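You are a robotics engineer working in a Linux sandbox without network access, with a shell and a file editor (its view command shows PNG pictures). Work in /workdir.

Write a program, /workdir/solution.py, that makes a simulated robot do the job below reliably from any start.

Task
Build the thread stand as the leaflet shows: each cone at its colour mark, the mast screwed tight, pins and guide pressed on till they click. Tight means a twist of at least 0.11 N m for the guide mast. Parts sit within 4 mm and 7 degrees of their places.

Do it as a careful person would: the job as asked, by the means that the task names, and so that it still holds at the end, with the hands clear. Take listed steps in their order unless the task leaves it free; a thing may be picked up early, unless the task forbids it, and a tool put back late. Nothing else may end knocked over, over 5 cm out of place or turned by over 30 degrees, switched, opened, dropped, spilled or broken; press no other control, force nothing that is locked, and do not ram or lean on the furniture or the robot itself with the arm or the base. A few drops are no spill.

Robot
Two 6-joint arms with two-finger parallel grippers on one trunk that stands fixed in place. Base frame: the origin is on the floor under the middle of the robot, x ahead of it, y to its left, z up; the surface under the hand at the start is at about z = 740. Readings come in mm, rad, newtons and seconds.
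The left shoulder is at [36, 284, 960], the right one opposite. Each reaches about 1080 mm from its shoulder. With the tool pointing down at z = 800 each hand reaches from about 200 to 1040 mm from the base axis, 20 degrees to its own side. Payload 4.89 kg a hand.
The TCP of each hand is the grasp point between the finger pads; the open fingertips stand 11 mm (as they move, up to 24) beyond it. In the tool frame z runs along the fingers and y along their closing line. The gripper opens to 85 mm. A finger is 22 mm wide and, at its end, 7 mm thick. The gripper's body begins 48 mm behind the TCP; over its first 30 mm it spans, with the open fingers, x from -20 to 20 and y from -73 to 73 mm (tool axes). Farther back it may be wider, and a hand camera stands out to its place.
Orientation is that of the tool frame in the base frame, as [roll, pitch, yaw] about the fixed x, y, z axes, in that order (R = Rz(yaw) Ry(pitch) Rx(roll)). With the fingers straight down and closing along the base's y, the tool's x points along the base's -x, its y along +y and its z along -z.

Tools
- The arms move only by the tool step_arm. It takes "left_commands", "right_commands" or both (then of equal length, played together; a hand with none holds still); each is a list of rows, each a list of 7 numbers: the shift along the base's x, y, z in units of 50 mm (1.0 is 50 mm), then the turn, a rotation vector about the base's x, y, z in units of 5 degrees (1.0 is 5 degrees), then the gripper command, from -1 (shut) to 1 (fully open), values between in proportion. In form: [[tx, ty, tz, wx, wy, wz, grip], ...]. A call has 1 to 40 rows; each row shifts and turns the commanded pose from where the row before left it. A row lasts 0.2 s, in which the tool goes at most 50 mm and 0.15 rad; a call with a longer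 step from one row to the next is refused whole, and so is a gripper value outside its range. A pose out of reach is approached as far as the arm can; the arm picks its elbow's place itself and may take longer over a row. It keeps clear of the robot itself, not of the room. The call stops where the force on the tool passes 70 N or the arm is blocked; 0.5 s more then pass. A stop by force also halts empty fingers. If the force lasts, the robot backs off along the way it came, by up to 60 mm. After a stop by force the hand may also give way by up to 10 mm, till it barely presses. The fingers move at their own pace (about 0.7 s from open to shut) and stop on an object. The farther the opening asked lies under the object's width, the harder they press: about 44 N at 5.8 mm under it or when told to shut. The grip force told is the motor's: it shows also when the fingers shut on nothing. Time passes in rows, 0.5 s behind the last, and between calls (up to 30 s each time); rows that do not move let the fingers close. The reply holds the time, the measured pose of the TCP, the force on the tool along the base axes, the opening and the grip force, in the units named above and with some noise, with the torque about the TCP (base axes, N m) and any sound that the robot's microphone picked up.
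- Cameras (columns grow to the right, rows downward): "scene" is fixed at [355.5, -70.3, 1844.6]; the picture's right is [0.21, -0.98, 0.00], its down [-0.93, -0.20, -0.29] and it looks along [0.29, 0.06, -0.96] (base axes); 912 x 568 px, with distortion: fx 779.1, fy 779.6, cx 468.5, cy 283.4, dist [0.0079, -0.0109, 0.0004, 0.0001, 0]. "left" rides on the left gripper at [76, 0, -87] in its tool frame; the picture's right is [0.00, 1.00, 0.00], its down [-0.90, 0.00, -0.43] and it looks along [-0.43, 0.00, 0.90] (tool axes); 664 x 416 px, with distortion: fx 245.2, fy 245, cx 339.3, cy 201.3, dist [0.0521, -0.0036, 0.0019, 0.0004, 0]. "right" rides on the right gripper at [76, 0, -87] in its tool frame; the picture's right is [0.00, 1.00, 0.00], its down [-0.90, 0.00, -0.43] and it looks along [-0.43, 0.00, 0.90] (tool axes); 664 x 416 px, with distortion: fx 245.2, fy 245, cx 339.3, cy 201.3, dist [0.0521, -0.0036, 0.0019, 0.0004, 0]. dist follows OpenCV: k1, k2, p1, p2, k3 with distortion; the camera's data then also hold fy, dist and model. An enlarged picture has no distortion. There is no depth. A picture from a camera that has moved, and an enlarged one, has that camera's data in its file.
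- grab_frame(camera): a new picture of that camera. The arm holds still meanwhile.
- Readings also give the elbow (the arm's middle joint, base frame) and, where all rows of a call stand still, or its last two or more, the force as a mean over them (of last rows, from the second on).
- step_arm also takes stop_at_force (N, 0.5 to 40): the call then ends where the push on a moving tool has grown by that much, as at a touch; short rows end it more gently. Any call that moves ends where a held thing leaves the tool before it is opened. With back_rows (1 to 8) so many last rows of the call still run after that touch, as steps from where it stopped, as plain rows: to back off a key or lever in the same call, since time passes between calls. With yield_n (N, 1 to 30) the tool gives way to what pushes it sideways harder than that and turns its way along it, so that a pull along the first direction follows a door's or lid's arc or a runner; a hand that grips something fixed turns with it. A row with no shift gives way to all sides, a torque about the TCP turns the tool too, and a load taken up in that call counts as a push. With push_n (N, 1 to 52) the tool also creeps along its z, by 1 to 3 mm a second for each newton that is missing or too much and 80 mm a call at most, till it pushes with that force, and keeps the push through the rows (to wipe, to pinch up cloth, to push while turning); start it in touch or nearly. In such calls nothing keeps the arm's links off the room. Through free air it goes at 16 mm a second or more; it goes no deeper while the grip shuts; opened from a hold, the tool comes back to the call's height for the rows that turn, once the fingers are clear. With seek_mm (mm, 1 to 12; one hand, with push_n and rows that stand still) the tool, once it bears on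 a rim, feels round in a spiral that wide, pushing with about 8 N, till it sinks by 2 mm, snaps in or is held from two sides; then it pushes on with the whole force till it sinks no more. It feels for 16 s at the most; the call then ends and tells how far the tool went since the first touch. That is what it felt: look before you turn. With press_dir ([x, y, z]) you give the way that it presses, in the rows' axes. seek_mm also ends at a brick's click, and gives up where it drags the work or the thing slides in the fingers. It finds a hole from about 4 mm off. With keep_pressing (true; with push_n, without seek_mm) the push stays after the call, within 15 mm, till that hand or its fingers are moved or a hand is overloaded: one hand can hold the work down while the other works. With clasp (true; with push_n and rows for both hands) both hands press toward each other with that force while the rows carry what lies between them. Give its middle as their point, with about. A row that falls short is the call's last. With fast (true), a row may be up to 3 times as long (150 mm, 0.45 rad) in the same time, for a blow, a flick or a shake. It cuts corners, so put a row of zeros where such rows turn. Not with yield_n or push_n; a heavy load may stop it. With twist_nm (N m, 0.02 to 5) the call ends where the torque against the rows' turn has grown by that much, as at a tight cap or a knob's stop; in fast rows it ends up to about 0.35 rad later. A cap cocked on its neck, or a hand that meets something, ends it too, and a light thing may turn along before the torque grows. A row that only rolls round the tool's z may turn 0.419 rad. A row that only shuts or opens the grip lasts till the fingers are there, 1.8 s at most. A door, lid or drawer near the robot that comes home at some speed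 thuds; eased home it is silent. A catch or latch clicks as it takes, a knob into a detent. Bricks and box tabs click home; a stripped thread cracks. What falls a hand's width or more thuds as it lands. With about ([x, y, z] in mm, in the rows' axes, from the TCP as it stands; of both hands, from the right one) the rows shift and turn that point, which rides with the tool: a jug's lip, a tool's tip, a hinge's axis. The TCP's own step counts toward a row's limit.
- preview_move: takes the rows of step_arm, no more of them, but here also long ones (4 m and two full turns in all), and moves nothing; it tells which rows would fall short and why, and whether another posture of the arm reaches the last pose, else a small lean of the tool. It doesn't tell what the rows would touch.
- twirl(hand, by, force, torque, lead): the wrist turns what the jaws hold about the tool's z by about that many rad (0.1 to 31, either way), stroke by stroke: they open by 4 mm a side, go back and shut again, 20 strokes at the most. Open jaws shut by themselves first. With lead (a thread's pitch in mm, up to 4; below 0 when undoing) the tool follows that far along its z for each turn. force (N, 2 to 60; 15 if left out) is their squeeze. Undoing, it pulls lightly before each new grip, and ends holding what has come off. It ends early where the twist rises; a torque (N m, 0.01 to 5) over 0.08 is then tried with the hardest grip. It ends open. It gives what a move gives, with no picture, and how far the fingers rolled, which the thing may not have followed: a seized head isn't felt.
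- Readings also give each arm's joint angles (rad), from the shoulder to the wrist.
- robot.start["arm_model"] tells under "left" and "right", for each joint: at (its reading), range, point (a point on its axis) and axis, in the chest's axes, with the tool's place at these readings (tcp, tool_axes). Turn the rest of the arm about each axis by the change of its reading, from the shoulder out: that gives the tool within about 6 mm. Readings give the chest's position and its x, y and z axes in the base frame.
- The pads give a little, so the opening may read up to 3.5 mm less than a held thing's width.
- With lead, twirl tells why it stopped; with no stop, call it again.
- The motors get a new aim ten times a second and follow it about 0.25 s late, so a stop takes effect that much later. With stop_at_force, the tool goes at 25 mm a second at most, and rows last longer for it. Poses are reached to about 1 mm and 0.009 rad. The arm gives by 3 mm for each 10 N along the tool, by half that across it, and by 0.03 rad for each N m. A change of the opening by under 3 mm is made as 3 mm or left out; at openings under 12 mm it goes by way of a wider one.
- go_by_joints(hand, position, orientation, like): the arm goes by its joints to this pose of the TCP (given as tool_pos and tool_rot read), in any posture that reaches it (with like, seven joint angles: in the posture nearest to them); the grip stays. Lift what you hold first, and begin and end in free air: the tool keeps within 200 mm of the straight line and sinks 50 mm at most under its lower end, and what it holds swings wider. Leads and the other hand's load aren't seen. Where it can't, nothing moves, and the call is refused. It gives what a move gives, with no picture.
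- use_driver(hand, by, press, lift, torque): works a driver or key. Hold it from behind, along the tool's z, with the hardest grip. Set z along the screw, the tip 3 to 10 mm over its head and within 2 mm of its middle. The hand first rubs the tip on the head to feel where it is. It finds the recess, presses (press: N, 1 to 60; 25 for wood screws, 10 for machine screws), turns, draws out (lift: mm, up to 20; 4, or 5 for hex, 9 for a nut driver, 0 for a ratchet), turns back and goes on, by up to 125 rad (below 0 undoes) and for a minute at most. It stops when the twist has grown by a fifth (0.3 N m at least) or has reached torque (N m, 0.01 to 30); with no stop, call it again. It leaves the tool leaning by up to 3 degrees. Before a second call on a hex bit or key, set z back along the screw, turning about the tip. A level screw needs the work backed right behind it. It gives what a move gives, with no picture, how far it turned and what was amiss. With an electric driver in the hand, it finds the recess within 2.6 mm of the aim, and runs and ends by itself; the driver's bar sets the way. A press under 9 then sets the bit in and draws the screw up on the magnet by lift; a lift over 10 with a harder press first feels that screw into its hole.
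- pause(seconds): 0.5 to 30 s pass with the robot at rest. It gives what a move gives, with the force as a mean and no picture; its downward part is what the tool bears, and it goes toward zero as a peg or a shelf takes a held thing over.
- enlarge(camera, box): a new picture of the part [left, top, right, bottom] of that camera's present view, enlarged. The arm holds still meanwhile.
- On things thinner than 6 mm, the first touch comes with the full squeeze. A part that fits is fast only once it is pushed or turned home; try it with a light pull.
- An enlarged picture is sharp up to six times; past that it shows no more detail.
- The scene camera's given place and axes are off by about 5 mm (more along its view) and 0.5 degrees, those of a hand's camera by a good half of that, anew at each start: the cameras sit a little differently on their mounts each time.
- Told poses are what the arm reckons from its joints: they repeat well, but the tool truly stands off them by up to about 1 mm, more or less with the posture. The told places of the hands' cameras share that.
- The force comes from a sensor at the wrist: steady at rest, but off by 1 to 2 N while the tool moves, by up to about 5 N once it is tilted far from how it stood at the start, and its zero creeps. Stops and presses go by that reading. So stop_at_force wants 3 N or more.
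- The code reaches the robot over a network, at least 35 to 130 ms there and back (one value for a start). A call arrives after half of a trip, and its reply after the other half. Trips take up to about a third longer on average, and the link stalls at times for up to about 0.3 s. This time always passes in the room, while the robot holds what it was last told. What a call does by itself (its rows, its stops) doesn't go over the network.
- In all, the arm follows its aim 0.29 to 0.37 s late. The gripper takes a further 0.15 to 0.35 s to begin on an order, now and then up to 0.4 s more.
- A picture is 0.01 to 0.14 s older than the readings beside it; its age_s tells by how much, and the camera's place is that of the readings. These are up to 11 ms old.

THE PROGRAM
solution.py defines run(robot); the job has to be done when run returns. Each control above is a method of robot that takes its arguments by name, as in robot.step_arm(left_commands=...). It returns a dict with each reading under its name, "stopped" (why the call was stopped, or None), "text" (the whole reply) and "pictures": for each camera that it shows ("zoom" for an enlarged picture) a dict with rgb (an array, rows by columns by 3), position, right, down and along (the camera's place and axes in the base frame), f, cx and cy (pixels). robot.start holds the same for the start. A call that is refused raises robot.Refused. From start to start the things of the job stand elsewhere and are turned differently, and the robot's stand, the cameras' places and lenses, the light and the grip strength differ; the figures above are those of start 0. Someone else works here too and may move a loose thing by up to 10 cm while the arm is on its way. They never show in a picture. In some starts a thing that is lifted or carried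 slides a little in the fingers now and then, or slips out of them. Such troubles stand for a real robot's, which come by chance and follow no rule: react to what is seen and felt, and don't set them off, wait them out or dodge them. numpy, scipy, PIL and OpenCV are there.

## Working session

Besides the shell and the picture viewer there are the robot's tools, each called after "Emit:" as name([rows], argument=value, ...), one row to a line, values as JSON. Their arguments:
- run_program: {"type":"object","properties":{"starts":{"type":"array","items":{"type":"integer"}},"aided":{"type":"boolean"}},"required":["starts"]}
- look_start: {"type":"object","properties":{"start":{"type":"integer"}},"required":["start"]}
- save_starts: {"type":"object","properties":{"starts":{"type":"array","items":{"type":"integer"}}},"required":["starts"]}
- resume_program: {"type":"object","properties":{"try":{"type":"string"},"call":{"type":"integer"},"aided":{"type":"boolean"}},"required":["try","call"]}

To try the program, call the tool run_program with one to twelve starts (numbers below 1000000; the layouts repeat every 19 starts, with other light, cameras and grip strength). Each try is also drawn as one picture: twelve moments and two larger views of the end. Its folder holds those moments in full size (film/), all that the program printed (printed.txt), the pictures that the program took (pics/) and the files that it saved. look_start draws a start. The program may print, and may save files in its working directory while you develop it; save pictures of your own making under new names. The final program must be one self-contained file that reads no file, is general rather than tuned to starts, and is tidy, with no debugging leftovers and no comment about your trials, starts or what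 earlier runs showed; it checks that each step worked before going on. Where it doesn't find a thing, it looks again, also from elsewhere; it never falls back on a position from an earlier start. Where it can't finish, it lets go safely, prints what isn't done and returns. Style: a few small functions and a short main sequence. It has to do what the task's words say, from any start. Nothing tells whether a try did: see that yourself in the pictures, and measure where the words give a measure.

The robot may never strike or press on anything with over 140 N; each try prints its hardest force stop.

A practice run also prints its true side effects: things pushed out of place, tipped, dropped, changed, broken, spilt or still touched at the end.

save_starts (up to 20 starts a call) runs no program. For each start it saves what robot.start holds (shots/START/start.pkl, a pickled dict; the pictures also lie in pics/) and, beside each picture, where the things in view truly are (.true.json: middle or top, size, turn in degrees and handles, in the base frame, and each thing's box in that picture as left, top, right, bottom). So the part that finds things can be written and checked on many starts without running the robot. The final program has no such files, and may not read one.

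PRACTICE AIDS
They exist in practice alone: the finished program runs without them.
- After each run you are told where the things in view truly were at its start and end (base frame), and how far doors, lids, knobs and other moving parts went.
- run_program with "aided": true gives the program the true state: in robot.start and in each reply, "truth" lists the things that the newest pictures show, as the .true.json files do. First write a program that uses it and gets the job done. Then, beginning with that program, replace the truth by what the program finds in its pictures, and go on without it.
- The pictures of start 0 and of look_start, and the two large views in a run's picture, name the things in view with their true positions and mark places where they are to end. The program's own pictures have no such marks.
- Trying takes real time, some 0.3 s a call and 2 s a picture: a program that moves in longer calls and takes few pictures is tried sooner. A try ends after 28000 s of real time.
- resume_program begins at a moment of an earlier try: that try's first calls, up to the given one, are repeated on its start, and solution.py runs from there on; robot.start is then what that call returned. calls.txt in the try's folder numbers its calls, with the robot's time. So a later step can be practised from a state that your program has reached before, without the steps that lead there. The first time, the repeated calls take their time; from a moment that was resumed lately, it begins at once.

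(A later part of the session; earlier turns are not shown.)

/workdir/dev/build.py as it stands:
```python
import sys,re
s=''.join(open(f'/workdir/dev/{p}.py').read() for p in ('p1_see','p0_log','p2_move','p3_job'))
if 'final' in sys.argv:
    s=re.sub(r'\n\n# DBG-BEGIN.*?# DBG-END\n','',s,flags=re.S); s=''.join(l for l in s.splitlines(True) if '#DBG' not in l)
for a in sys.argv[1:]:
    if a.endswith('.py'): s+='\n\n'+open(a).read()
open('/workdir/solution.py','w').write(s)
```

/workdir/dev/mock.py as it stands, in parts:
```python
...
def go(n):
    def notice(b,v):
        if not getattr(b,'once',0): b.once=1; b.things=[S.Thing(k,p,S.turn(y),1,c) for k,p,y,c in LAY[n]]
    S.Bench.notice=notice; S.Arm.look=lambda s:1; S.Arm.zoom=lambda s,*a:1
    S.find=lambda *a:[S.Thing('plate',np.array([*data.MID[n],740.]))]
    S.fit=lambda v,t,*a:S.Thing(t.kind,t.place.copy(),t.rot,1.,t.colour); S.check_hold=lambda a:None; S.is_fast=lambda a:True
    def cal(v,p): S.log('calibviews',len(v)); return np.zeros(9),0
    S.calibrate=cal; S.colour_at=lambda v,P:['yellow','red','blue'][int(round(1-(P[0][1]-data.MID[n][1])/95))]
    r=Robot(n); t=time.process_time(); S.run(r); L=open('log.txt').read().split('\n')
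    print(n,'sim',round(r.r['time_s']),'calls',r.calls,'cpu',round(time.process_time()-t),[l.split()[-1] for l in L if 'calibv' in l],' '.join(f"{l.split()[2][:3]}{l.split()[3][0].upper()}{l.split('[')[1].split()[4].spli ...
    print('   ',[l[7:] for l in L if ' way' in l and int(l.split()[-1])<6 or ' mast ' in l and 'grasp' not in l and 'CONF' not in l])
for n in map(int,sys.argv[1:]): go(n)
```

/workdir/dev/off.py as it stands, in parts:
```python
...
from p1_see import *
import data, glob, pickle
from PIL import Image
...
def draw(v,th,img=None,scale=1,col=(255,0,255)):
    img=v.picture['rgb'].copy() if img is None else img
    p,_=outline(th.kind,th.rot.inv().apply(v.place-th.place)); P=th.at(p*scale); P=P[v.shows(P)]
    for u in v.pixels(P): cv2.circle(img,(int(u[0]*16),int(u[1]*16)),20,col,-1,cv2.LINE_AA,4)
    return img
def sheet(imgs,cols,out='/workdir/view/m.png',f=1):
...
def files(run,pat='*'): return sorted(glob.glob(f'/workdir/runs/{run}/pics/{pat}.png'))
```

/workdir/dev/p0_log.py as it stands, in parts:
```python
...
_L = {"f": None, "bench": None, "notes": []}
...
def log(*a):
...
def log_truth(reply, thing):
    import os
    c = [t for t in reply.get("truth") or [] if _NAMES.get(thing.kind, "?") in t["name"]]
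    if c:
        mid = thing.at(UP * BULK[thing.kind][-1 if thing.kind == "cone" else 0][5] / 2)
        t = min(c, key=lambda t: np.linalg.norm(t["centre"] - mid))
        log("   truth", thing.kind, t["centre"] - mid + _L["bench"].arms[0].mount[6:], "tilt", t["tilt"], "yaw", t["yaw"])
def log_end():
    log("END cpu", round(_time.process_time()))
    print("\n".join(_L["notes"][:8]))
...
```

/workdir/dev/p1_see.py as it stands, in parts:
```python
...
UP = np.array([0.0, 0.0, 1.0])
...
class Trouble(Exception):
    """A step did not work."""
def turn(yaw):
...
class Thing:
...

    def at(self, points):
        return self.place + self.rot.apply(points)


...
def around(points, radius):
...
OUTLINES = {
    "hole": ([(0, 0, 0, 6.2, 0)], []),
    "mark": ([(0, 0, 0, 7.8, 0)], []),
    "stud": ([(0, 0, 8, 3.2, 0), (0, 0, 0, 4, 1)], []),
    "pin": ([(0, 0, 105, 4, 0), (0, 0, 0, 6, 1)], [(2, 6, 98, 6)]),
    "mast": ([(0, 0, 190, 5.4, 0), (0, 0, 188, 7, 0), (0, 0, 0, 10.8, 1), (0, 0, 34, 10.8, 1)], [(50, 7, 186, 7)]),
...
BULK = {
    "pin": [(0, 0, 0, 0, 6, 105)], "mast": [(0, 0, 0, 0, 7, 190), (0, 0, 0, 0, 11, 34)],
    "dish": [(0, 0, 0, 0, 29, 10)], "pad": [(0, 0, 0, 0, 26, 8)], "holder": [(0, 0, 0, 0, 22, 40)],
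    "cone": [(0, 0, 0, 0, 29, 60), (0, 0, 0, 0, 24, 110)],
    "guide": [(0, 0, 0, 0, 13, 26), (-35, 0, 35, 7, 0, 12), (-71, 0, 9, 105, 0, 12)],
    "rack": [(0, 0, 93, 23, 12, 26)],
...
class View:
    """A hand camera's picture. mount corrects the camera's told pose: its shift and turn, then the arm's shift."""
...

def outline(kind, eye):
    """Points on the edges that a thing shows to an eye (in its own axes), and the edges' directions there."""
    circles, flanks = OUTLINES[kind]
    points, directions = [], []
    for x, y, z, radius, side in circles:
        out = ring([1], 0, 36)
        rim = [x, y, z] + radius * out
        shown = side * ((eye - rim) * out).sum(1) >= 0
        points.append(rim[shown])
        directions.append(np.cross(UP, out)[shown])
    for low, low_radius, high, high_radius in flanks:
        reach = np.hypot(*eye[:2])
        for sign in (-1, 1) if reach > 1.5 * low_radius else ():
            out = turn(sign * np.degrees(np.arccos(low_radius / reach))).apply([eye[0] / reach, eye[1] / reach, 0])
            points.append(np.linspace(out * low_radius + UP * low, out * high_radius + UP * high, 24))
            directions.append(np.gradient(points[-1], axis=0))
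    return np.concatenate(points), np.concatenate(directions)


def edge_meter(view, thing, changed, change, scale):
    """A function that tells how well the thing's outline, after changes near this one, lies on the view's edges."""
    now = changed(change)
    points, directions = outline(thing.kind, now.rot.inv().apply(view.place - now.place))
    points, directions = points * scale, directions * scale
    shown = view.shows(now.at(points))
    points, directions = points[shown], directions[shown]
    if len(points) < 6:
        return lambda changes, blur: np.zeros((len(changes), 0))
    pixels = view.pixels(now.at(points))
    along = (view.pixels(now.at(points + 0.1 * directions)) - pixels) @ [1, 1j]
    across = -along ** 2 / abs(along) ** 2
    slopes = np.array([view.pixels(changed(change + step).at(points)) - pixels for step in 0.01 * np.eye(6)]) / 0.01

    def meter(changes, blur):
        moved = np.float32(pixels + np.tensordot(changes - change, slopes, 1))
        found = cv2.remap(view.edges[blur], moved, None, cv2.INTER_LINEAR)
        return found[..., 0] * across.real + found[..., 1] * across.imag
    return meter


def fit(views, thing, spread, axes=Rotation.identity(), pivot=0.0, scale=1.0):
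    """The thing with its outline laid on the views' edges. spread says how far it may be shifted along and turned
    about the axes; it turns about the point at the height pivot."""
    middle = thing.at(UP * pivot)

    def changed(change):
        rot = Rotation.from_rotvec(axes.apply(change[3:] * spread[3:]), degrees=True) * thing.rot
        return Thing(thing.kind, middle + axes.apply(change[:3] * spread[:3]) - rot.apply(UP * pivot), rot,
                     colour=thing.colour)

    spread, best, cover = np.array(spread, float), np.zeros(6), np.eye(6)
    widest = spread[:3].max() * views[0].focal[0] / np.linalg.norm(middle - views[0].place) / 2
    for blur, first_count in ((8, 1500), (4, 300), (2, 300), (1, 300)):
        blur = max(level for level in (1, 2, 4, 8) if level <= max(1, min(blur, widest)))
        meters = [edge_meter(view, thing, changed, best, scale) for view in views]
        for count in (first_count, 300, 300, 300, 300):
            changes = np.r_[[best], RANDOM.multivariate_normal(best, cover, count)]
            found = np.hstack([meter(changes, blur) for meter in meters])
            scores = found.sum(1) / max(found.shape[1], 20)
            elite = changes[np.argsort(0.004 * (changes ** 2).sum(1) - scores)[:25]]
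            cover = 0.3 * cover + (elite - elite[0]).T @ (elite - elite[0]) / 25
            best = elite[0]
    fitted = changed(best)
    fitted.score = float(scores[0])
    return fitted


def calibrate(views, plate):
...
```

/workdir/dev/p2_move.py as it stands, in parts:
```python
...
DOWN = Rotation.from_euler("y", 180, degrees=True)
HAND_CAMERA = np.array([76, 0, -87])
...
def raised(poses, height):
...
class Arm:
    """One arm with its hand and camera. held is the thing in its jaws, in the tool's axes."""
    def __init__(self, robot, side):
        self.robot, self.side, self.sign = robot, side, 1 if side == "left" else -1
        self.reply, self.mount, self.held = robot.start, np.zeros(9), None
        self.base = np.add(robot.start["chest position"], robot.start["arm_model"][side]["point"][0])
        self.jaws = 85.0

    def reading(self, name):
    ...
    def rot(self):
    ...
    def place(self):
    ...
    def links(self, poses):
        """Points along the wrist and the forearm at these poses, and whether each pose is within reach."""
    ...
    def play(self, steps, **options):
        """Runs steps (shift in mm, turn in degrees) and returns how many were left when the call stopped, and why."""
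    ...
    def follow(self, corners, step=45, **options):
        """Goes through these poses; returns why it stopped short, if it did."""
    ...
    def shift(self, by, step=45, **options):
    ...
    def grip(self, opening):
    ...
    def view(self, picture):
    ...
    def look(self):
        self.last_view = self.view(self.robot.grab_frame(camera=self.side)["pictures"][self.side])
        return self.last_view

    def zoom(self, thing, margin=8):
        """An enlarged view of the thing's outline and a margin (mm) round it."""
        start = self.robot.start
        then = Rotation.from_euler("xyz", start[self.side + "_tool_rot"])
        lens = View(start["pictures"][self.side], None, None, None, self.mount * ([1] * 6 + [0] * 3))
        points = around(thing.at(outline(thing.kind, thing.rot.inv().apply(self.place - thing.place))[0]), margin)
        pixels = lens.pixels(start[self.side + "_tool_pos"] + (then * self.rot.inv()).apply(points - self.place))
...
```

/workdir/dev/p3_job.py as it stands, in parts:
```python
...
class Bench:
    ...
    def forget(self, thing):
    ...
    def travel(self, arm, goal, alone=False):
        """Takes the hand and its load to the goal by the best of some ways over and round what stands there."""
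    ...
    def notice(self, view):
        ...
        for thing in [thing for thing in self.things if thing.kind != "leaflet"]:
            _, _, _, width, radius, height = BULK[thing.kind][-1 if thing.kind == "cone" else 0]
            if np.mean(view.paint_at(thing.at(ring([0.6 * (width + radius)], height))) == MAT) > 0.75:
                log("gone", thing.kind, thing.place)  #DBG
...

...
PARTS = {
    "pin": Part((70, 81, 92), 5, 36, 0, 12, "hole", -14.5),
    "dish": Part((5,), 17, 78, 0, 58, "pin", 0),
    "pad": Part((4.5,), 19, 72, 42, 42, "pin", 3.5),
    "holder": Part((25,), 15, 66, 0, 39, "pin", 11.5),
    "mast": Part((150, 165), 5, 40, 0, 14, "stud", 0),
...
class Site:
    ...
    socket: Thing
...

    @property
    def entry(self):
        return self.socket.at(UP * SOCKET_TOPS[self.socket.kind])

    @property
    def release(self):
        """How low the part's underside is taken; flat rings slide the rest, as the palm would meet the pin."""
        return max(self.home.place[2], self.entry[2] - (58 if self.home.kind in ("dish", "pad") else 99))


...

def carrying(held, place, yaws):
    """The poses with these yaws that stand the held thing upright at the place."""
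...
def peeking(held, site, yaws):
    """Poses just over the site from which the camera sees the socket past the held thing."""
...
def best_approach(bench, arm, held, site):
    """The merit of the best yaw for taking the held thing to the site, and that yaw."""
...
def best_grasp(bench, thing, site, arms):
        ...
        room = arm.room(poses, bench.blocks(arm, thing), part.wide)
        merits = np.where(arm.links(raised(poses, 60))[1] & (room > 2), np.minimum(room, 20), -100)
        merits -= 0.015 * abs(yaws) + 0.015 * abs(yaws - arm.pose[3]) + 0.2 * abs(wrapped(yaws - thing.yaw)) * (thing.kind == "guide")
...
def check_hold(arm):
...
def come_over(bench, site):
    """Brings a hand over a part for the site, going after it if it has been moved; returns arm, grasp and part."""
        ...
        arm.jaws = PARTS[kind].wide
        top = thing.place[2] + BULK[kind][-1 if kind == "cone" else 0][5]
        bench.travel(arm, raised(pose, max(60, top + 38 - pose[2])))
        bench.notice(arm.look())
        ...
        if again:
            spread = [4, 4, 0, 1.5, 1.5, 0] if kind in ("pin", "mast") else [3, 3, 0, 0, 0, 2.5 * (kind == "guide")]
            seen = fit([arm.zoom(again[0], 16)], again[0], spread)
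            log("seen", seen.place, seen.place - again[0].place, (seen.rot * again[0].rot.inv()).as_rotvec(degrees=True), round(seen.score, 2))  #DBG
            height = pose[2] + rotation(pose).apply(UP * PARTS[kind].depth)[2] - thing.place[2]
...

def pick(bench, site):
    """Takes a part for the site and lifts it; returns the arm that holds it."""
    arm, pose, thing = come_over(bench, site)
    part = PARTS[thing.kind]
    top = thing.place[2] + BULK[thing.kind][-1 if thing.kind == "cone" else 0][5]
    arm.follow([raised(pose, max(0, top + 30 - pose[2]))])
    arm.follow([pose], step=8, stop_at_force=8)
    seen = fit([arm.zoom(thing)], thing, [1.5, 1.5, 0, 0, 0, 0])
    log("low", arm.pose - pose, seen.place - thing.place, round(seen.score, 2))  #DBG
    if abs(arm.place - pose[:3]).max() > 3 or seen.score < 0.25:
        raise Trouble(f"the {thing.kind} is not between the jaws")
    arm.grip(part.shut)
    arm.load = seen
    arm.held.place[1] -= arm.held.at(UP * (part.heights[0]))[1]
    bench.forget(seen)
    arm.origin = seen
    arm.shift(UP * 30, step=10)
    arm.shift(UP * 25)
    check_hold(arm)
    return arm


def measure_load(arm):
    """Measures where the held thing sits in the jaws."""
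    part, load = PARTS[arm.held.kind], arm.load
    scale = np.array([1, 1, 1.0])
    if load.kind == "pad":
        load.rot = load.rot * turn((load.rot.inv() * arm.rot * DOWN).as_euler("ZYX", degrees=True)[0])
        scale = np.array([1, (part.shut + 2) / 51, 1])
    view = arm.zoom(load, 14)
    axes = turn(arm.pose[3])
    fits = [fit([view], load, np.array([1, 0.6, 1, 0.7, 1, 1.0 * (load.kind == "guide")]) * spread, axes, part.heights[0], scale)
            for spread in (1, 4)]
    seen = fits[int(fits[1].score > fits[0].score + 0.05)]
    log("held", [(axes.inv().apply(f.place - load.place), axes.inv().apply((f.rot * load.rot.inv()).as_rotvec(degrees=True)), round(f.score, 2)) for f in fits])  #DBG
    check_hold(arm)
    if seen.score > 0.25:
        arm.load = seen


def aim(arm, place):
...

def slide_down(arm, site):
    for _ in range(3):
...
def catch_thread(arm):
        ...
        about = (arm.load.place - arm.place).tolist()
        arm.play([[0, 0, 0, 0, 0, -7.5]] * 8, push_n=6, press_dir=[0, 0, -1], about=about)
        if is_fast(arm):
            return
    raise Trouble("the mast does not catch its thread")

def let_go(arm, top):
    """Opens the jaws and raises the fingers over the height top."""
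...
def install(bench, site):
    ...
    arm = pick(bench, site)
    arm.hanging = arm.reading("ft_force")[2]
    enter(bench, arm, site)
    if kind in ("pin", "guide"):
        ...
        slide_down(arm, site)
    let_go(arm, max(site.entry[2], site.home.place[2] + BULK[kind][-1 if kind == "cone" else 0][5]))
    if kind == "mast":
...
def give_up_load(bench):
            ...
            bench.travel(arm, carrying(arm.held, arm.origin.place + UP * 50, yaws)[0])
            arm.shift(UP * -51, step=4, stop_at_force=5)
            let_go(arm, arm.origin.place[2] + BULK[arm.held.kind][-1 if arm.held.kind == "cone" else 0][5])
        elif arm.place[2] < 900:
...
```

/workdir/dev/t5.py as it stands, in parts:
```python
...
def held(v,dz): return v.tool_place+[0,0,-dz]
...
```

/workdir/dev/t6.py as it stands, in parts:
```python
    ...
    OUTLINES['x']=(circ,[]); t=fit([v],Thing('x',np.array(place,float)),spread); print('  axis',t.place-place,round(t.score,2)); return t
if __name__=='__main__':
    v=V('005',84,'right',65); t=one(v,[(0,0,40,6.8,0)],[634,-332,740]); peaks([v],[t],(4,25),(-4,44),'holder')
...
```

```bash
cd /workdir/dev
python3 - <<'E'
import re
s=open('p2_move.py').read()
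a=s.index("    def zoom(self")
s=s[:a]+'''    def zoom(self, thing, margin=8, below=np.inf):
        """An enlarged view of the thing's outline, up to the height below, and a margin (mm) round it."""
        start = self.robot.start
        then = Rotation.from_euler("xyz", start[self.side + "_tool_rot"])
        lens = View(start["pictures"][self.side], None, None, None, self.mount * ([1] * 6 + [0] * 3))
        points = outline(thing, self.place + self.rot.apply(HAND_CAMERA))[0]
        points = around(thing.at(points[points[:, 2] < below]), margin)
        pixels = lens.pixels(start[self.side + "_tool_pos"] + (then * self.rot.inv()).apply(points - self.place))
        low, high = np.clip([pixels.min(0), pixels.max(0)], 0, lens.size)
        size = lens.size * np.clip(((high - low) / lens.size).max(), 1 / 6, 1)
        corner = np.clip((low + high - size) / 2, 0, lens.size - size)
        reply = self.robot.enlarge(camera=self.side, box=np.int32(np.r_[corner, corner + size]).tolist())
        log_truth(reply, thing) if below > 999 else None  #DBG
        return self.view(reply["pictures"]["zoom"])
'''
s=s.replace("""        self.last_view = self.view(self.robot.grab_frame(camera=self.side)["pictures"][self.side])
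        return self.last_view
""","""        return self.view(self.robot.grab_frame(camera=self.side)["pictures"][self.side])
""")
s=s.replace("""        self.jaws = 85.0
""","""        self.jaws, self.origin, self.idle_force = 85.0, None, 0.0
""")
s=s.replace("""    @property
    def load(self):""","""    @property
    def push(self):
        \"\"\"How hard the hand presses down, in newtons.\"\"\"
        return self.reading("ft_force")[2] - self.idle_force

    @property
    def load(self):""")
open('p2_move.py','w').write(s)

s=open('p1_see.py').read()
s=s.replace('''def outline(kind, eye):
    """Points on the edges that a thing shows to an eye (in its own axes), and the edges' directions there."""
    circles, flanks = OUTLINES[kind]
''','''def outline(thing, eye):
    """Points on the edges that a thing shows to an eye, and the edges' directions there, in the thing's axes."""
    (circles, flanks), eye = OUTLINES[thing.kind], thing.rot.inv().apply(eye - thing.place)
''')
s=s.replace("outline(thing.kind, now.rot.inv().apply(view.place - now.place))","outline(now, view.place)")
s=s.replace('''    def at(self, points):
''','''    @property
    def top(self):
        return self.place[2] + max(box[5] for box in BULK[self.kind])

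    def at(self, points):
''')
s=s.replace('''    fitted = changed(best)
    fitted.score = float(scores[0])
    return fitted
''','''    fitted = changed(best)
    fitted.score = float(scores[0])
    log_fit(views, thing, fitted, scale)  #DBG
    return fitted
''')
open('p1_see.py','w').write(s)

s=open('off.py').read()
s=s.replace("outline(th.kind,th.rot.inv().apply(v.place-th.place))","outline(th,v.place)")
s=s.replace("import data, glob","import p1_see; p1_see.log_fit=p1_see.log=lambda *a:None\nimport data, glob")
open('off.py','w').write(s)

s=open('p0_log.py').read()
s=s.replace("""mid = thing.at(UP * BULK[thing.kind][-1 if thing.kind == "cone" else 0][5] / 2)""","""mid = thing.at(UP * (thing.top - thing.place[2]) / 2)""")
s=s.replace("def log_end():","""def log_fit(views, thing, fitted, scale):
    import pickle
    if thing.kind == "mark" or "fy" in views[0].picture: return
    _L["n"] = n = _L.get("n", 0) + 1
    _L.setdefault("fits", []).append(dict(n=n, t=max(arm.reply["time_s"] for arm in _L["bench"].arms), scale=scale,
        views=[(v.picture["position"], v.picture["f"], v.picture["cx"], v.picture["cy"], v.place, v.axes, v.tool_place, v.tool_rot.as_quat(), v.opening) for v in views],
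        things=[(t.kind, t.place.copy(), t.rot.as_quat(), t.score) for t in (thing, fitted)]))
    pickle.dump(_L["fits"], open("fits.pkl", "wb"))
def log_end():""")
open('p0_log.py','w').write(s)

s=open('p3_job.py').read()
s=s.replace("""            _, _, _, width, radius, height = BULK[thing.kind][-1 if thing.kind == "cone" else 0]
""","""            _, _, _, width, radius, height = max(BULK[thing.kind], key=lambda box: box[5])
""")
s=s.replace("""        top = thing.place[2] + BULK[kind][-1 if kind == "cone" else 0][5]
        bench.travel(arm, raised(pose, max(60, top + 38 - pose[2])))""","""        bench.travel(arm, raised(pose, max(60, thing.top + 38 - pose[2])))""")
s=s.replace("""            spread = [4, 4, 0, 1.5, 1.5, 0] if kind in ("pin", "mast") else [3, 3, 0, 0, 0, 2.5 * (kind == "guide")]
            seen = fit([arm.zoom(again[0], 16)], again[0], spread)
""","""            seen = fit([arm.zoom(again[0], 18)], again[0], [5, 5, 0, 0, 0, 2.5 * (kind == "guide")])
""")
a=s.index("def pick(bench"); b=s.index("def slide_down(")
s=s[:a]+'''def pick(bench, site):
    """Takes a part for the site and lifts it; returns the arm that holds it."""
    arm, pose, thing = come_over(bench, site)
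    part = PARTS[thing.kind]
    arm.follow([raised(pose, max(0, thing.top + 30 - pose[2]))])
    arm.follow([pose], step=8, stop_at_force=8)
    seen = fit([arm.zoom(thing)], thing, [1.5, 1.5, 0, 0, 0, 0])
    log("low", arm.pose - pose, seen.place - thing.place, round(seen.score, 2))  #DBG
    if abs(arm.place - pose[:3]).max() > 3 or seen.score < 0.25:
        raise Trouble(f"the {thing.kind} is not between the jaws")
    arm.grip(part.shut)
    arm.load = arm.origin = seen
    arm.held.place[1] = 0
    bench.forget(seen)
    arm.shift(UP * 30, step=10)
    arm.shift(UP * 25)
    check_hold(arm)
    return arm


def measure_load(arm, height_known=False):
    """Measures where the held thing sits in the jaws, allowing for its having slid."""
    check_hold(arm)
    part, load, scale = PARTS[arm.held.kind], arm.load, np.ones(3)
    axes = turn(arm.pose[3])
    if load.kind == "pad":
        load.rot = load.rot * turn((load.rot.inv() * arm.rot * DOWN).as_euler("ZYX", degrees=True)[0])
        scale[1] = (part.shut + 2) / 51
    views = [arm.zoom(load, 16)]
    free = np.array([1, 1, not height_known, 1, 1, load.kind == "guide"])
    near = fit(views, load, free * [1, 0.6, 0.1, 0.3, 0.7, 1], axes, 0, scale)
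    far = fit(views, load, free * [4, 1, 4, 0.5, 4, 3], axes, part.heights[0], scale)
    seen = far if far.score > near.score + 0.05 else near
    if load.kind in ("pin", "mast"):
        seen = fit(views + [arm.zoom(seen, 5, below=20)], seen, [0.4, 0.4, 0, 0.2, 0.2, 0], axes)
    log("held", [(axes.inv().apply(f.place - load.place), axes.inv().apply((f.rot * load.rot.inv()).as_rotvec(degrees=True)), round(f.score, 2)) for f in (near, far, seen)])  #DBG
    if seen.score > 0.25:
        arm.load = seen


def aim(arm, place):
    """Brings the held thing's underside to the place, as closely as the arm can be set."""
    for _ in range(3):
        miss = place - arm.load.place
        if np.hypot(*miss[:2]) < 0.6 and abs(miss[2]) < 1.5:
            return
        arm.shift(miss)


def tap(arm, site, offset):
    """Lowers the held part gently at this offset from the socket; returns whether it went in."""
    aim(arm, site.entry + turn(arm.pose[3]).apply([*offset, 3]))
    log("   aimed", turn(arm.pose[3]).inv().apply(arm.load.place - site.entry))  #DBG
    arm.shift(UP * (site.entry[2] - 5 - arm.load.place[2]), step=1, stop_at_force=3)
    log("tap", offset, turn(arm.pose[3]).inv().apply(arm.load.place - site.entry), arm.reading("ft_force"))  #DBG
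    check_hold(arm)
    load = arm.load
    if load.place[2] < site.entry[2] - (1.4 if load.kind == "mast" else 2.8):
        return True
    load.place[2] = site.entry[2]
    arm.load = load
    arm.shift(UP * 3)
    return False


def enter(bench, arm, site):
    """Starts the held part into or onto its socket: it aims by eye, and taps round that aim if the part is stopped."""
    for count in (1, 5, len(TAPS)):
        yaws = [best_approach(bench, arm, arm.held, site)[1]]
        bench.travel(arm, peeking(arm.held, site, yaws)[0])
        arm.idle_force = arm.reading("ft_force")[2]
        socket = fit([arm.zoom(site.socket, below=np.inf)], site.socket, [0.8, 0.8, 0, 0, 0, 0])
        log("socket", socket.place - site.socket.place, round(socket.score, 2))  #DBG
        if socket.score > 0.35 and socket.kind != "stud":
            site.socket.place = socket.place
        measure_load(arm, height_known=count == 5)
        if arm.held.kind == "guide":
            yaws = [best_approach(bench, arm, arm.held, site)[1]]
        arm.follow([carrying(arm.held, site.entry + UP * height, yaws)[0] for height in (18, 3)])
        if any(tap(arm, site, offset) for offset in TAPS[:count]):
            return
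        arm.shift(UP * 15)
    raise Trouble(f"the {arm.held.kind} does not go on")


def ease(arm):
    """Takes the push off the held thing."""
    for _ in range(5):
        if abs(arm.push) > 2.5:
            arm.shift(UP * 0.35 * arm.push, step=5)
            log("   ease", arm.push, arm.place[2])  #DBG


def is_fast(arm):
    """Whether the held thing stays where it is under a light pull."""
    height = arm.place[2]
    fast = bool(arm.shift(UP * 4, step=0.5, stop_at_force=3.5))
    log("pull", fast, arm.place[2] - height, arm.push)  #DBG
    arm.shift(UP * (height - arm.place[2]))
    return fast


def press_home(arm, site):
    for force in (32, 38, 42):
        arm.play(np.zeros((8, 6)), push_n=force, press_dir=[0, 0, -1])
        log("press", arm.load.place - site.home.place, arm.reply.get("heard"), arm.reading("ft_force"))  #DBG
        clicked = "snap" in str(arm.reply.get("heard"))
        ease(arm)
        if clicked or is_fast(arm):
            return
    raise Trouble(f"the {site.home.kind} does not click home")


'''+s[b:]
s=s.replace("PECKS = ","TAPS = ")
s=s.replace("""about=about)
        if is_fast(arm):""","""about=about)
        log("catch", arm.load.place, arm.push)  #DBG
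        ease(arm)
        if is_fast(arm):""")
s=s.replace("""    arm.hanging = arm.reading("ft_force")[2]
""","")
s=s.replace("""site.home.place[2] + BULK[kind][-1 if kind == "cone" else 0][5]))""","site.home.top))")
s=s.replace("""            arm.shift(UP * -51, step=4, stop_at_force=5)
            let_go(arm, arm.origin.place[2] + BULK[arm.held.kind][-1 if arm.held.kind == "cone" else 0][5])""","""            aim(arm, arm.origin.place + UP * 25)
            arm.shift(UP * -26, step=2, stop_at_force=5)
            let_go(arm, arm.origin.top)""")
open('p3_job.py','w').write(s)
s=open('mock.py').read()
s=s.replace("S.Arm.zoom=lambda s,*a:1","S.Arm.zoom=lambda s,*a,**k:1").replace("if ' way' in l and int","if ' way [' in l and int")
open('mock.py','w').write(s)
E
grep -n 'else 0\]\[5\]' p3_job.py; python3 build.py; python3 mock.py 0 | cut -c1-600; grep -A8 "== ('mast" log.txt | cut -c1-200 | head -12
```

```text
Stopped: no clear way. Not done: mast, cone, cone, cone, guide
 289.8 TROUBLE no clear way
 309.0 TROUBLE no clear way
0 sim 312 calls 179 cpu 2 ['4', '4'] pinL0:39 pinL0:38 pinL16:33 disL0:40 disL0:39 disL0:39 padL0:40 padL0:40 padL0:40 holR0:37 holR0:40 holR0:40 masR0:40 masR0:40
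    ['way [-64.91 -26.20 106.50  0.00  0.00  0.00] [813.98 32.38 974.00  0.00  0.00  0.00] -100', 'way [0.00 0.00 0.00 0.00 0.00 0.00] [813.98 32.38 974.00  0.00  0.00  0.00] -100']
 289.8 == ('mast', 1)
 289.8 grasp mast right [813.98 32.38 901.00  0.00  0.00  0.00] 40
 289.8 way [-64.91 -26.20 106.50  0.00  0.00  0.00] [813.98 32.38 974.00  0.00  0.00  0.00] -100
 289.8 TROUBLE no clear way
 309.0 survey [] [('l', 893, -138), ('cr', 743, -377), ('cy', 729, -284), ('cb', 821, -239), ('r', 810, 107), ('g', 531, -319)]
 309.0 == ('mast', 1)
 309.0 grasp mast right [813.98 32.38 901.00  0.00  0.00  0.00] 40
 309.0 way [0.00 0.00 0.00 0.00 0.00 0.00] [813.98 32.38 974.00  0.00  0.00  0.00] -100
 309.0 TROUBLE no clear way
 311.8 END cpu 3
```

```bash
cd /workdir/dev; python3 - <<'E'
s=open('p3_job.py').read()
s=s.replace('''def carrying(held''','''def hovering(thing, poses):
    """The poses over these grasps at which the fingers are clear of the thing."""
    return raised(poses, max(60, thing.top + 38 - poses[..., 2].min()))


def carrying(held''')
s=s.replace("arm.links(raised(poses, 60))[1]","arm.links(raised(hovering(thing, poses), 4))[1]")
s=s.replace("bench.travel(arm, raised(pose, max(60, thing.top + 38 - pose[2])))","bench.travel(arm, hovering(thing, pose))")
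open('p3_job.py','w').write(s)
E
python3 build.py; python3 mock.py 0 1 2 3 4 5 6 7 8 9 12 | cut -c1-330
```

```text
0 sim 401 calls 231 cpu 3 ['4', '4'] pinL0:39 pinL0:38 pinL16:33 disL0:40 disL0:39 disL0:39 padL0:40 padL0:40 padL0:40 holR0:37 holR0:40 holR0:40 masR8:38 conR0:39 conR0:39 conR0:38 guiR0:40
    ['mast right [0.00 0.00 0.00] [0.00 0.00 0.00] 1.0']

1 sim 408 calls 233 cpu 2 ['4', '4'] pinL0:39 pinL0:39 pinL16:34 disL16:35 disL0:40 disL0:38 padL0:39 padL0:40 padL0:39 holL0:39 holR8:35 holR0:40 masL8:35 conR0:37 conR8:36 conR0:39 guiR8:34
    ['mast left [0.00 0.00 0.00] [0.00 0.00 0.00] 1.0']

2 sim 410 calls 231 cpu 2 ['4', '4'] pinL0:39 pinL0:39 pinL16:32 disL0:40 disL0:39 disL0:39 padL0:40 padL0:40 padL0:40 holL0:40 holR0:36 holR8:37 masR8:38 conR0:38 conR0:39 conR0:38 guiR0:35
    ['mast right [0.00 0.00 0.00] [0.00 0.00 0.00] 1.0']

3 sim 409 calls 232 cpu 3 ['4', '4'] pinL0:39 pinL0:38 pinL16:33 disL0:38 disL0:39 disL0:39 padL0:40 padL0:40 padL0:40 holL8:36 holR8:33 holR16:34 masL0:37 conR0:36 conR0:39 conR0:38 guiR0:36
    ['mast left [0.00 0.00 0.00] [0.00 0.00 0.00] 1.0']

4 sim 413 calls 231 cpu 3 ['4', '4'] pinL0:39 pinL0:38 pinL16:33 disL0:40 disL0:39 disL0:39 padL0:37 padL0:40 padL0:39 holL0:40 holL0:40 holR0:37 masR8:38 conR0:40 conR0:39 conR0:38 guiR0:33
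    ['mast right [0.00 0.00 0.00] [0.00 0.00 0.00] 1.0']

5 sim 414 calls 231 cpu 2 ['4', '4'] pinL0:39 pinL0:38 pinL24:32 disL0:40 disL0:39 disL0:39 padL0:40 padL0:40 padL0:40 holR0:37 holR0:38 holR0:40 masR8:38 conR0:40 conR24:32 conR0:39 guiR0:35
    ['mast right [0.00 0.00 0.00] [0.00 0.00 0.00] 1.0', 'way [-69.54  7.97 108.04  0.00  0.00  0.00] [632.16 22.28 970.46 15.00 24.00  0.00] 3']

6 sim 412 calls 233 cpu 2 ['4', '4'] pinL0:39 pinL0:38 pinL24:32 disL0:40 disL0:39 disL0:39 padL0:40 padL0:40 padL0:40 holL8:38 holL8:38 holR0:36 masL0:37 conR0:37 conR8:37 conR0:39 guiR0:40
    ['mast left [0.00 0.00 0.00] [0.00 0.00 0.00] 1.0']

7 sim 407 calls 233 cpu 2 ['4', '4'] pinL0:39 pinL0:38 pinL24:33 disL0:39 disL0:39 disL0:39 padL0:40 padL0:40 padL0:39 holR0:35 holR0:40 holR0:40 masL0:37 conR0:37 conR0:39 conR0:38 guiR0:39
    ['mast left [0.00 0.00 0.00] [0.00 0.00 0.00] 1.0']

8 sim 417 calls 235 cpu 2 ['4', '4'] pinL0:39 pinL0:38 pinL16:32 disR0:36 disL0:37 disL0:39 padL0:38 padL0:40 padL0:39 holR0:37 holR0:39 holR0:40 masL0:36 conR0:37 conR0:39 conR0:38 guiR0:40
    ['mast left [0.00 0.00 0.00] [0.00 0.00 0.00] 1.0']

9 sim 413 calls 233 cpu 3 ['4', '4'] pinL0:39 pinL0:38 pinL16:33 disR0:37 disR0:39 disL16:33 padL0:40 padL0:40 padL16:36 holL0:40 holR0:37 holR0:39 masR8:38 conR0:40 conR0:39 conR0:38 guiR0:35
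    ['mast right [0.00 0.00 0.00] [0.00 0.00 0.00] 1.0']

12 sim 413 calls 232 cpu 2 ['4', '4'] pinL0:39 pinL0:38 pinL24:33 disL0:39 disL0:39 disL0:39 padL0:40 padL0:40 padL0:40 holL0:40 holR24:31 holR8:34 masL8:35 conL32:31 conR16:32 conR8:37 guiR32:31
    ['mast left [0.00 0.00 0.00] [0.00 0.00 0.00] 1.0']
```

```bash
cd /workdir/dev; cat > fits.py <<'E'
"""python3 fits.py RUN [t0 t1 | kind] : list fits / draw them (prior yellow, fitted magenta)"""
from off import *
import json
def load(run):
    F=pickle.load(open(f'/workdir/runs/{run}/fits.pkl','rb')); idx=[]
    for f in files(run,'*zoom'):
        j=json.load(open(f[:-3]+'json')); idx.append((f,np.r_[j['position'],j['f'],j['cx'],j['cy']]))
    for r in F:
        r['files']=[min(idx,key=lambda i:abs(i[1]-np.r_[v[0],v[1],v[2],v[3]]).sum())[0] for v in r['views']]
        r['T']=[Thing(k,p,Rotation.from_quat(q),s) for k,p,q,s in r['things']]
    return F
def views(r):
    out=[]
    for f,v in zip(r['files'],r['views']):
        w=View(data.load(f[:-4]),v[6],Rotation.from_quat(v[7]),v[8],np.zeros(9)); w.place,w.axes=v[4],v[5]; out.append(w)
    return out
def show(rs,cols=3,f=.75):
    ims=[]
    for r in rs:
        v=views(r)[-1]; im=draw(v,r['T'][1],draw(v,r['T'][0],scale=r['scale'],col=(255,255,0)),scale=r['scale'])
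        cv2.putText(im,f"{r['t']:.0f} {r['T'][1].kind} {r['T'][1].score:.2f}",(5,25),0,.8,(255,0,0),2); ims.append(im)
    sheet(ims,cols,f=f)
if __name__=='__main__':
    rs=[]
    for spec in sys.argv[1:]:
        run,*ts=spec.split(':'); F=load(run)
        for t in ts:
            t,*i=t.split('.'); c=[r for r in F if abs(r['t']-float(t))<1.01]
            rs+= [c[int(i[0])]] if i else c
    show(rs)
E
```

```text
(no output)
```

Emit:
run_program(starts=[0,12,3], aided=true)

```text
start 0: the program ran to its end; ended at 295 s after 232 calls; force stops 0; side effects: none; picture: runs/013_start0/film.png
truly, at the start (base frame, mm): spool dish middle [577.0, 143.0, 745.0], turned -148.0 degrees; felt pad middle [806.0, -91.0, 744.0], turned 76.0 degrees; cone holder middle [634.0, -332.0, 760.0], turned -92.0 degrees; yellow thread cone middle [730.0, -286.0, 795.0], turned -30.0 degrees; spool dish middle [519.0, 32.0, 745.0], turned -31.0 degrees; felt pad middle [560.0, 271.0, 744.0], turned -52.0 degrees; cone holder middle [776.0, -545.0, 760.0], turned -90.0 degrees; red thread cone middle [744.0, -380.0, 795.0], turned -16.0 degrees; spool dish middle [856.0, 284.0, 745.0], turned -34.0 degrees; felt pad middle [729.0, 307.0, 744.0], turned -164.0 degrees; cone holder middle [881.0, -425.0, 760.0], turned 4.0 degrees; blue thread cone middle [822.0, -240.0, 795.0], turned 87.0 degrees; spool pin middle [810.0, 182.0, 798.0], turned -89.0 degrees; spool pin middle [811.0, 134.0, 798.0], turned -89.0 degrees; spool pin middle [812.0, 86.0, 798.0], turned -89.0 degrees; guide mast middle [813.0, 32.0, 841.0], turned -89.0 degrees
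truly, at the end (base frame, mm): spool dish middle [577.0, 143.0, 745.0], turned -148.0 degrees; felt pad middle [806.0, -91.0, 744.0], turned 76.0 degrees; cone holder middle [634.0, -332.0, 760.0], turned -92.0 degrees; yellow thread cone middle [730.0, -286.0, 795.0], turned -30.0 degrees; spool dish middle [519.0, 32.0, 745.0], turned -31.0 degrees; felt pad middle [560.0, 271.0, 744.0], turned -52.0 degrees; cone holder middle [776.0, -545.0, 760.0], turned -90.0 degrees; red thread cone middle [744.0, -380.0, 795.0], turned -16.0 degrees; spool dish middle [857.0, 286.0, 745.0], turned -33.0 degrees; felt pad middle [729.0, 307.0, 744.0], turned -164.0 degrees; cone holder middle [881.0, -425.0, 760.0], turned 4.0 degrees; blue thread cone middle [822.0, -240.0, 795.0], turned 87.0 degrees; spool pin middle [878.0, 244.0, 746.0], turned -107.0 degrees; spool pin middle [887.0, 222.0, 746.0], turned 66.0 degrees; spool pin middle [812.0, 86.0, 798.0], turned -89.0 degrees; guide mast middle [813.0, 32.0, 841.0], turned -89.0 degrees
Stopped: the pin does not go on. Not done: pin, pin, pin, dish, dish, dish, pad, pad, pad, holder, holder, holder, mast, cone, cone, cone, guide
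 153.6 TROUBLE the pin does not go on
 282.3 TROUBLE the pin does not go on

start 12: the program ran to its end; ended at 180 s after 132 calls; force stops 0; side effects: stand pin is still touched; picture: runs/013_start12/film.png
truly, at the start (base frame, mm): spool dish middle [662.0, 38.0, 745.0], turned 96.0 degrees; felt pad middle [643.0, 127.0, 744.0], turned -90.0 degrees; cone holder middle [648.0, -89.0, 760.0], turned -21.0 degrees; yellow thread cone middle [843.0, -239.0, 795.0], turned 16.0 degrees; spool dish middle [681.0, 342.0, 745.0], turned -117.0 degrees; felt pad middle [699.0, 247.0, 744.0], turned -32.0 degrees; cone holder middle [1045.0, -254.0, 760.0], turned -121.0 degrees; red thread cone middle [841.0, -383.0, 795.0], turned 168.0 degrees; spool dish middle [825.0, 523.0, 745.0], turned 77.0 degrees; felt pad middle [779.0, 338.0, 744.0], turned 92.0 degrees; cone holder middle [929.0, -383.0, 760.0], turned -58.0 degrees; blue thread cone middle [947.0, -150.0, 795.0], turned -29.0 degrees; spool pin middle [938.0, 442.0, 798.0], turned -81.0 degrees; spool pin middle [946.0, 394.0, 798.0], turned -81.0 degrees; spool pin middle [953.0, 347.0, 798.0], turned -81.0 degrees; guide mast middle [961.0, 294.0, 841.0], turned -81.0 degrees
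truly, at the end (base frame, mm): spool dish middle [662.0, 38.0, 745.0], turned 96.0 degrees; felt pad middle [643.0, 127.0, 744.0], turned -90.0 degrees; cone holder middle [648.0, -89.0, 760.0], turned -21.0 degrees; yellow thread cone middle [843.0, -239.0, 795.0], turned 16.0 degrees; spool dish middle [681.0, 342.0, 745.0], turned -117.0 degrees; felt pad middle [699.0, 247.0, 744.0], turned -32.0 degrees; cone holder middle [1045.0, -254.0, 760.0], turned -121.0 degrees; red thread cone middle [841.0, -383.0, 795.0], turned 168.0 degrees; spool dish middle [825.0, 523.0, 745.0], turned 77.0 degrees; felt pad middle [779.0, 338.0, 744.0], turned 92.0 degrees; cone holder middle [929.0, -383.0, 760.0], turned -58.0 degrees; blue thread cone middle [947.0, -150.0, 795.0], turned -29.0 degrees; spool pin middle [399.0, 486.0, 1077.0], turned -21.0 degrees; spool pin middle [946.0, 394.0, 798.0], turned -81.0 degrees; spool pin middle [953.0, 347.0, 798.0], turned -81.0 degrees; guide mast middle [961.0, 294.0, 841.0], turned -81.0 degrees
Stopped: no clear way. Not done: pin, pin, pin, dish, dish, dish, pad, pad, pad, holder, holder, holder, mast, cone, cone, cone, guide
 175.1 TROUBLE the pin does not go on

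start 3: the program ran to its end; ended at 717 s after 417 calls; force stops 0; side effects: none; picture: runs/013_start3/film.png
truly, at the start (base frame, mm): spool dish middle [804.0, 70.0, 745.0], turned -84.0 degrees; felt pad middle [503.0, 28.0, 744.0], turned 100.0 degrees; cone holder middle [652.0, -434.0, 760.0], turned -105.0 degrees; yellow thread cone middle [829.0, -159.0, 795.0], turned -104.0 degrees; spool dish middle [749.0, 543.0, 745.0], turned -80.0 degrees; felt pad middle [585.0, 436.0, 744.0], turned -177.0 degrees; cone holder middle [829.0, -65.0, 760.0], turned -125.0 degrees; red thread cone middle [832.0, -245.0, 795.0], turned -15.0 degrees; spool dish middle [506.0, 262.0, 745.0], turned 113.0 degrees; felt pad middle [648.0, 302.0, 744.0], turned -93.0 degrees; cone holder middle [786.0, -394.0, 760.0], turned 176.0 degrees; blue thread cone middle [733.0, -169.0, 795.0], turned 179.0 degrees; spool pin middle [736.0, 406.0, 798.0], turned -91.0 degrees; spool pin middle [736.0, 358.0, 798.0], turned -91.0 degrees; spool pin middle [735.0, 310.0, 798.0], turned -91.0 degrees; guide mast middle [734.0, 256.0, 841.0], turned -91.0 degrees
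truly, at the end (base frame, mm): spool dish middle [655.0, 161.0, 766.0], turned -100.0 degrees; felt pad middle [655.0, 65.0, 769.0], turned 105.0 degrees; cone holder middle [654.0, -30.0, 793.0], turned -25.0 degrees; yellow thread cone middle [659.0, 161.0, 828.0], turned -148.0 degrees; spool dish middle [655.0, -30.0, 766.0], turned -80.0 degrees; felt pad middle [654.0, -30.0, 769.0], turned -170.0 degrees; cone holder middle [656.0, 161.0, 793.0], turned -95.0 degrees; red thread cone middle [654.0, 63.0, 828.0], turned -60.0 degrees; spool dish middle [655.0, 64.0, 766.0], turned 99.0 degrees; felt pad middle [655.0, 160.0, 769.0], turned -63.0 degrees; cone holder middle [654.0, 64.0, 793.0], turned -124.0 degrees; blue thread cone middle [655.0, -32.0, 828.0], turned 164.0 degrees; spool pin middle [656.0, 161.0, 800.0], turned -32.0 degrees; spool pin middle [655.0, 65.0, 800.0], turned -31.0 degrees; spool pin middle [655.0, -30.0, 800.0], turned -1.0 degrees; guide mast middle [727.0, 65.0, 856.0], turned -90.0 degrees
```

```bash
cd /workdir; for s in 0 12; do echo "--- $s"; grep -v "survey\|aimed" runs/013_start$s/log.txt | cut -c1-220 | sed 's/[()]//g' | sed -n 4,38p; done
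```

```text
--- 0
  60.2 == 'pin', 0
  60.2 grasp pin left [809.7 177.0 821.0 -60.0  0.0  0.0] 39
  65.3   truth pin [-0.4 4.7 0.2] tilt 0 yaw -89.0
  65.3 seen [811.2 177.9 746.0] [1.5 0.9 0.0] [0.0 0.0 0.0] 0.39
  69.9   truth pin [-1.9 3.7 0.2] tilt 0 yaw -89.0
  69.9 low [-0.4 0.2 0.2 0.3 -0.3 0.0] [2.4 -3.0 0.0] 0.52
  78.2 socket [0.3 0.4 0.0] 0.9
  78.2   truth pin [-8.1 -0.2 0.4] tilt 0 yaw -29.0
  78.2 held [[1.2, 0.2, -0.0], [0.1, -1.1, 0.0], 0.27, [26.1, 0.7, 4.8], [-0.3, -13.6, -0.0], 0.5, [26.0, 0.4, 4.8], [-0.4, -13.5,  0.0], 0.49]
  82.5 tap 0, 0 [-0.2 -0.1 -1.9] [0.1 0.2 1.4]
  86.3 socket [0.1 1.9 0.0] 0.09
  86.3   truth pin [-21.2 -0.9  0.7] tilt 14 yaw -30.0
  86.3 held [[0.5, -0.1, 0.0], [-0.3, -0.3, -0.0], 0.49, [1.0, -0.2, 0.1], [-0.5, -2.3, 0.0], 0.52, [0.6, -0.2, 0.0], [-0.3, -0.4, 0.0], 0.48]
  90.2 tap 0, 0 [-0.0 -0.5 -0.0] [0.3 0.1 0.5]
  93.8 tap 1, 0 [0.8 0.1 -0.1] [-0.1 -0.1 0.8]
  97.5 tap -1, 0 [-0.9 0.0 0.1] [0.3 0.1 0.4]
 101.1 tap 0, 1 [0.1 1.0 0.0] [0.3 0.4 0.3]
 104.7 tap 0, -1 [0.4 -0.8 0.0] [0.2 0.1 0.6]
 107.4 socket [1.8 1.4 0.0] 0.11
 107.4   truth pin [-21.5 -0.6  0.4] tilt 14 yaw -30.0
 107.4 held [[1.0, 0.1, 0.0], [-0.1, -0.6, -0.0], 0.49, [5.9, -0.1, -6.3], [0.4, -6.1, -0.0], 0.41, [1.0, -0.1, 0.0], [-0.2, -0.6, 0.0], 0.47]
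 111.9 tap 0, 0 [-0.1 -0.3 -0.4] [0.1 0.4 0.5]
 115.5 tap 1, 0 [1.2 -0.2 0.1] [0.6 0.4 1.0]
 119.2 tap -1, 0 [-0.8 0.4 0.0] [0.2 0.1 1.2]
 122.8 tap 0, 1 [0.1 0.8 0.0] [0.5 0.0 0.6]
 127.3 tap 0, -1 [0.5 -1.3 0.0] [0.1 0.1 1.0]
 130.9 tap 1, 1 [1.1 1.2 -0.1] [0.2 0.0 0.6]
 134.7 tap -1, -1 [-1.4 -1.4 0.2] [0.6 0.1 0.5]
 138.4 tap 1, -1 [0.8 -1.0 -0.1] [0.2 0.5 0.6]
 143.7 tap -1, 1 [-1.3 0.6 -0.1] [0.2 0.0 0.7]
 147.3 tap 2, 0 [2.0 0.3 0.1] [0.1 0.0 0.6]
 151.8 tap -2, 0 [-2.5 -0.0 -0.2] [0.3 0.0 1.1]
 153.6 TROUBLE the pin does not go on
 185.1 == 'pin', 0
 185.1 grasp pin left [809.0 132.3 821.0 -60.0  0.0  0.0] 35
--- 12
  61.7 == 'pin', 0
  61.7 grasp pin left [938.6 442.5 821.0 -60.0  0.0  0.0] 39
  67.2   truth pin [-3.7 -0.6 -0.4] tilt 0 yaw -81.0
  67.2 seen [938.1 438.6 746.0] [-0.5 -4.0 0.0] [0.0 0.0 0.0] 0.38
  72.1   truth pin [-3.2 3.4 -0.4] tilt 0 yaw -81.0
  72.1 low [0.4 -0.8 -0.7 0.1 -0.0 -0.0] [1.2 -2.2 0.0] 0.56
  80.9 socket [0.2 0.2 0.0] 0.93
  80.9   truth pin [-6.4 0.2 0.4] tilt 0 yaw -22.0
  80.9 held [[1.0, 1.2, 0.0], [0.1, 0.2, -0.0], 0.38, [25.8, 1.2, 10.9], [0.7, -13.5,  0.0], 0.5, [26.1, 0.9, 10.9], [0.6, -13.5,  0.0], 0.46]
  87.5 tap 0, 0 [-0.3 -0.9 4.4] [-0.1 0.5 0.5]
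  91.5 socket [-1.6 2.1 0.0] 0.18
  91.5   truth pin [-22.2 -0.5  0.3] tilt 14 yaw -22.0
  91.5 held [[1.0, 0.3, 0.0], [-0.1, -0.5, 0.0], 0.5, [10.5, 0.2, 0.6], [-0.1, -7.5, -0.0], 0.49, [0.7, 0.1, 0.0], [-0.3, -0.5, 0.0], 0.5]
  98.8 tap 0, 0 [-0.2 -0.9 -0.4] [-0.2 0.5 0.8]
 105.1 tap 1, 0 [1.3 0.2 0.1] [0.3 0.3 0.4]
 110.0 tap -1, 0 [-0.8 0.2 -0.1] [0.0 0.6 0.6]
 115.1 tap 0, 1 [-0.2 0.6 0.1] [0.0 0.6 -0.1]
 120.8 tap 0, -1 [0.1 -1.3 -0.1] [0.0 0.8 0.5]
 123.8 socket [-0.6 1.6 0.0] 0.14
 123.8   truth pin [-22.1 -0.4 -0.3] tilt 14 yaw -21.0
 123.8 held [[0.0, 0.1, -0.0], [-0.5, 0.5, 0.0], 0.51, [4.0, -0.1, -3.4], [-0.5, -5.4, 0.0], 0.47, [0.1, -0.4, -0.0], [-0.7, 0.5, -0.0], 0.47]
 129.1 tap 0, 0 [-0.3 0.1 0.1] [0.0 0.3 0.7]
 132.9 tap 1, 0 [1.0 -0.1 -0.1] [-0.5 0.5 0.1]
 136.7 tap -1, 0 [-1.3 -0.3 0.0] [0.0 0.4 1.0]
 140.7 tap 0, 1 [-0.1 1.3 -0.1] [0.5 0.0 0.4]
 144.5 tap 0, -1 [-0.1 -0.9 0.3] [-0.4 0.4 0.6]
 149.7 tap 1, 1 [1.6 0.8 -0.4] [-0.2 0.3 0.3]
 153.5 tap -1, -1 [-1.2 -0.6 0.0] [-0.1 0.7 0.6]
 159.3 tap 1, -1 [1.9 -1.5 0.0] [0.1 0.8 1.0]
 163.1 tap -1, 1 [-0.8 0.7 0.2] [0.1 0.6 0.6]
 166.9 tap 2, 0 [2.0 -0.1 0.1] [0.1 0.5 1.1]
 173.0 tap -2, 0 [-1.8 0.7 0.1] [0.4 0.3 0.6]
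 175.1 TROUBLE the pin does not go on
 176.1 way [-66.0 23.4  8.5  0.0  0.0  0.0] [926.4 435.3 868.4 -0.1 -13.5  0.5] -100
 179.7 END cpu 12
```

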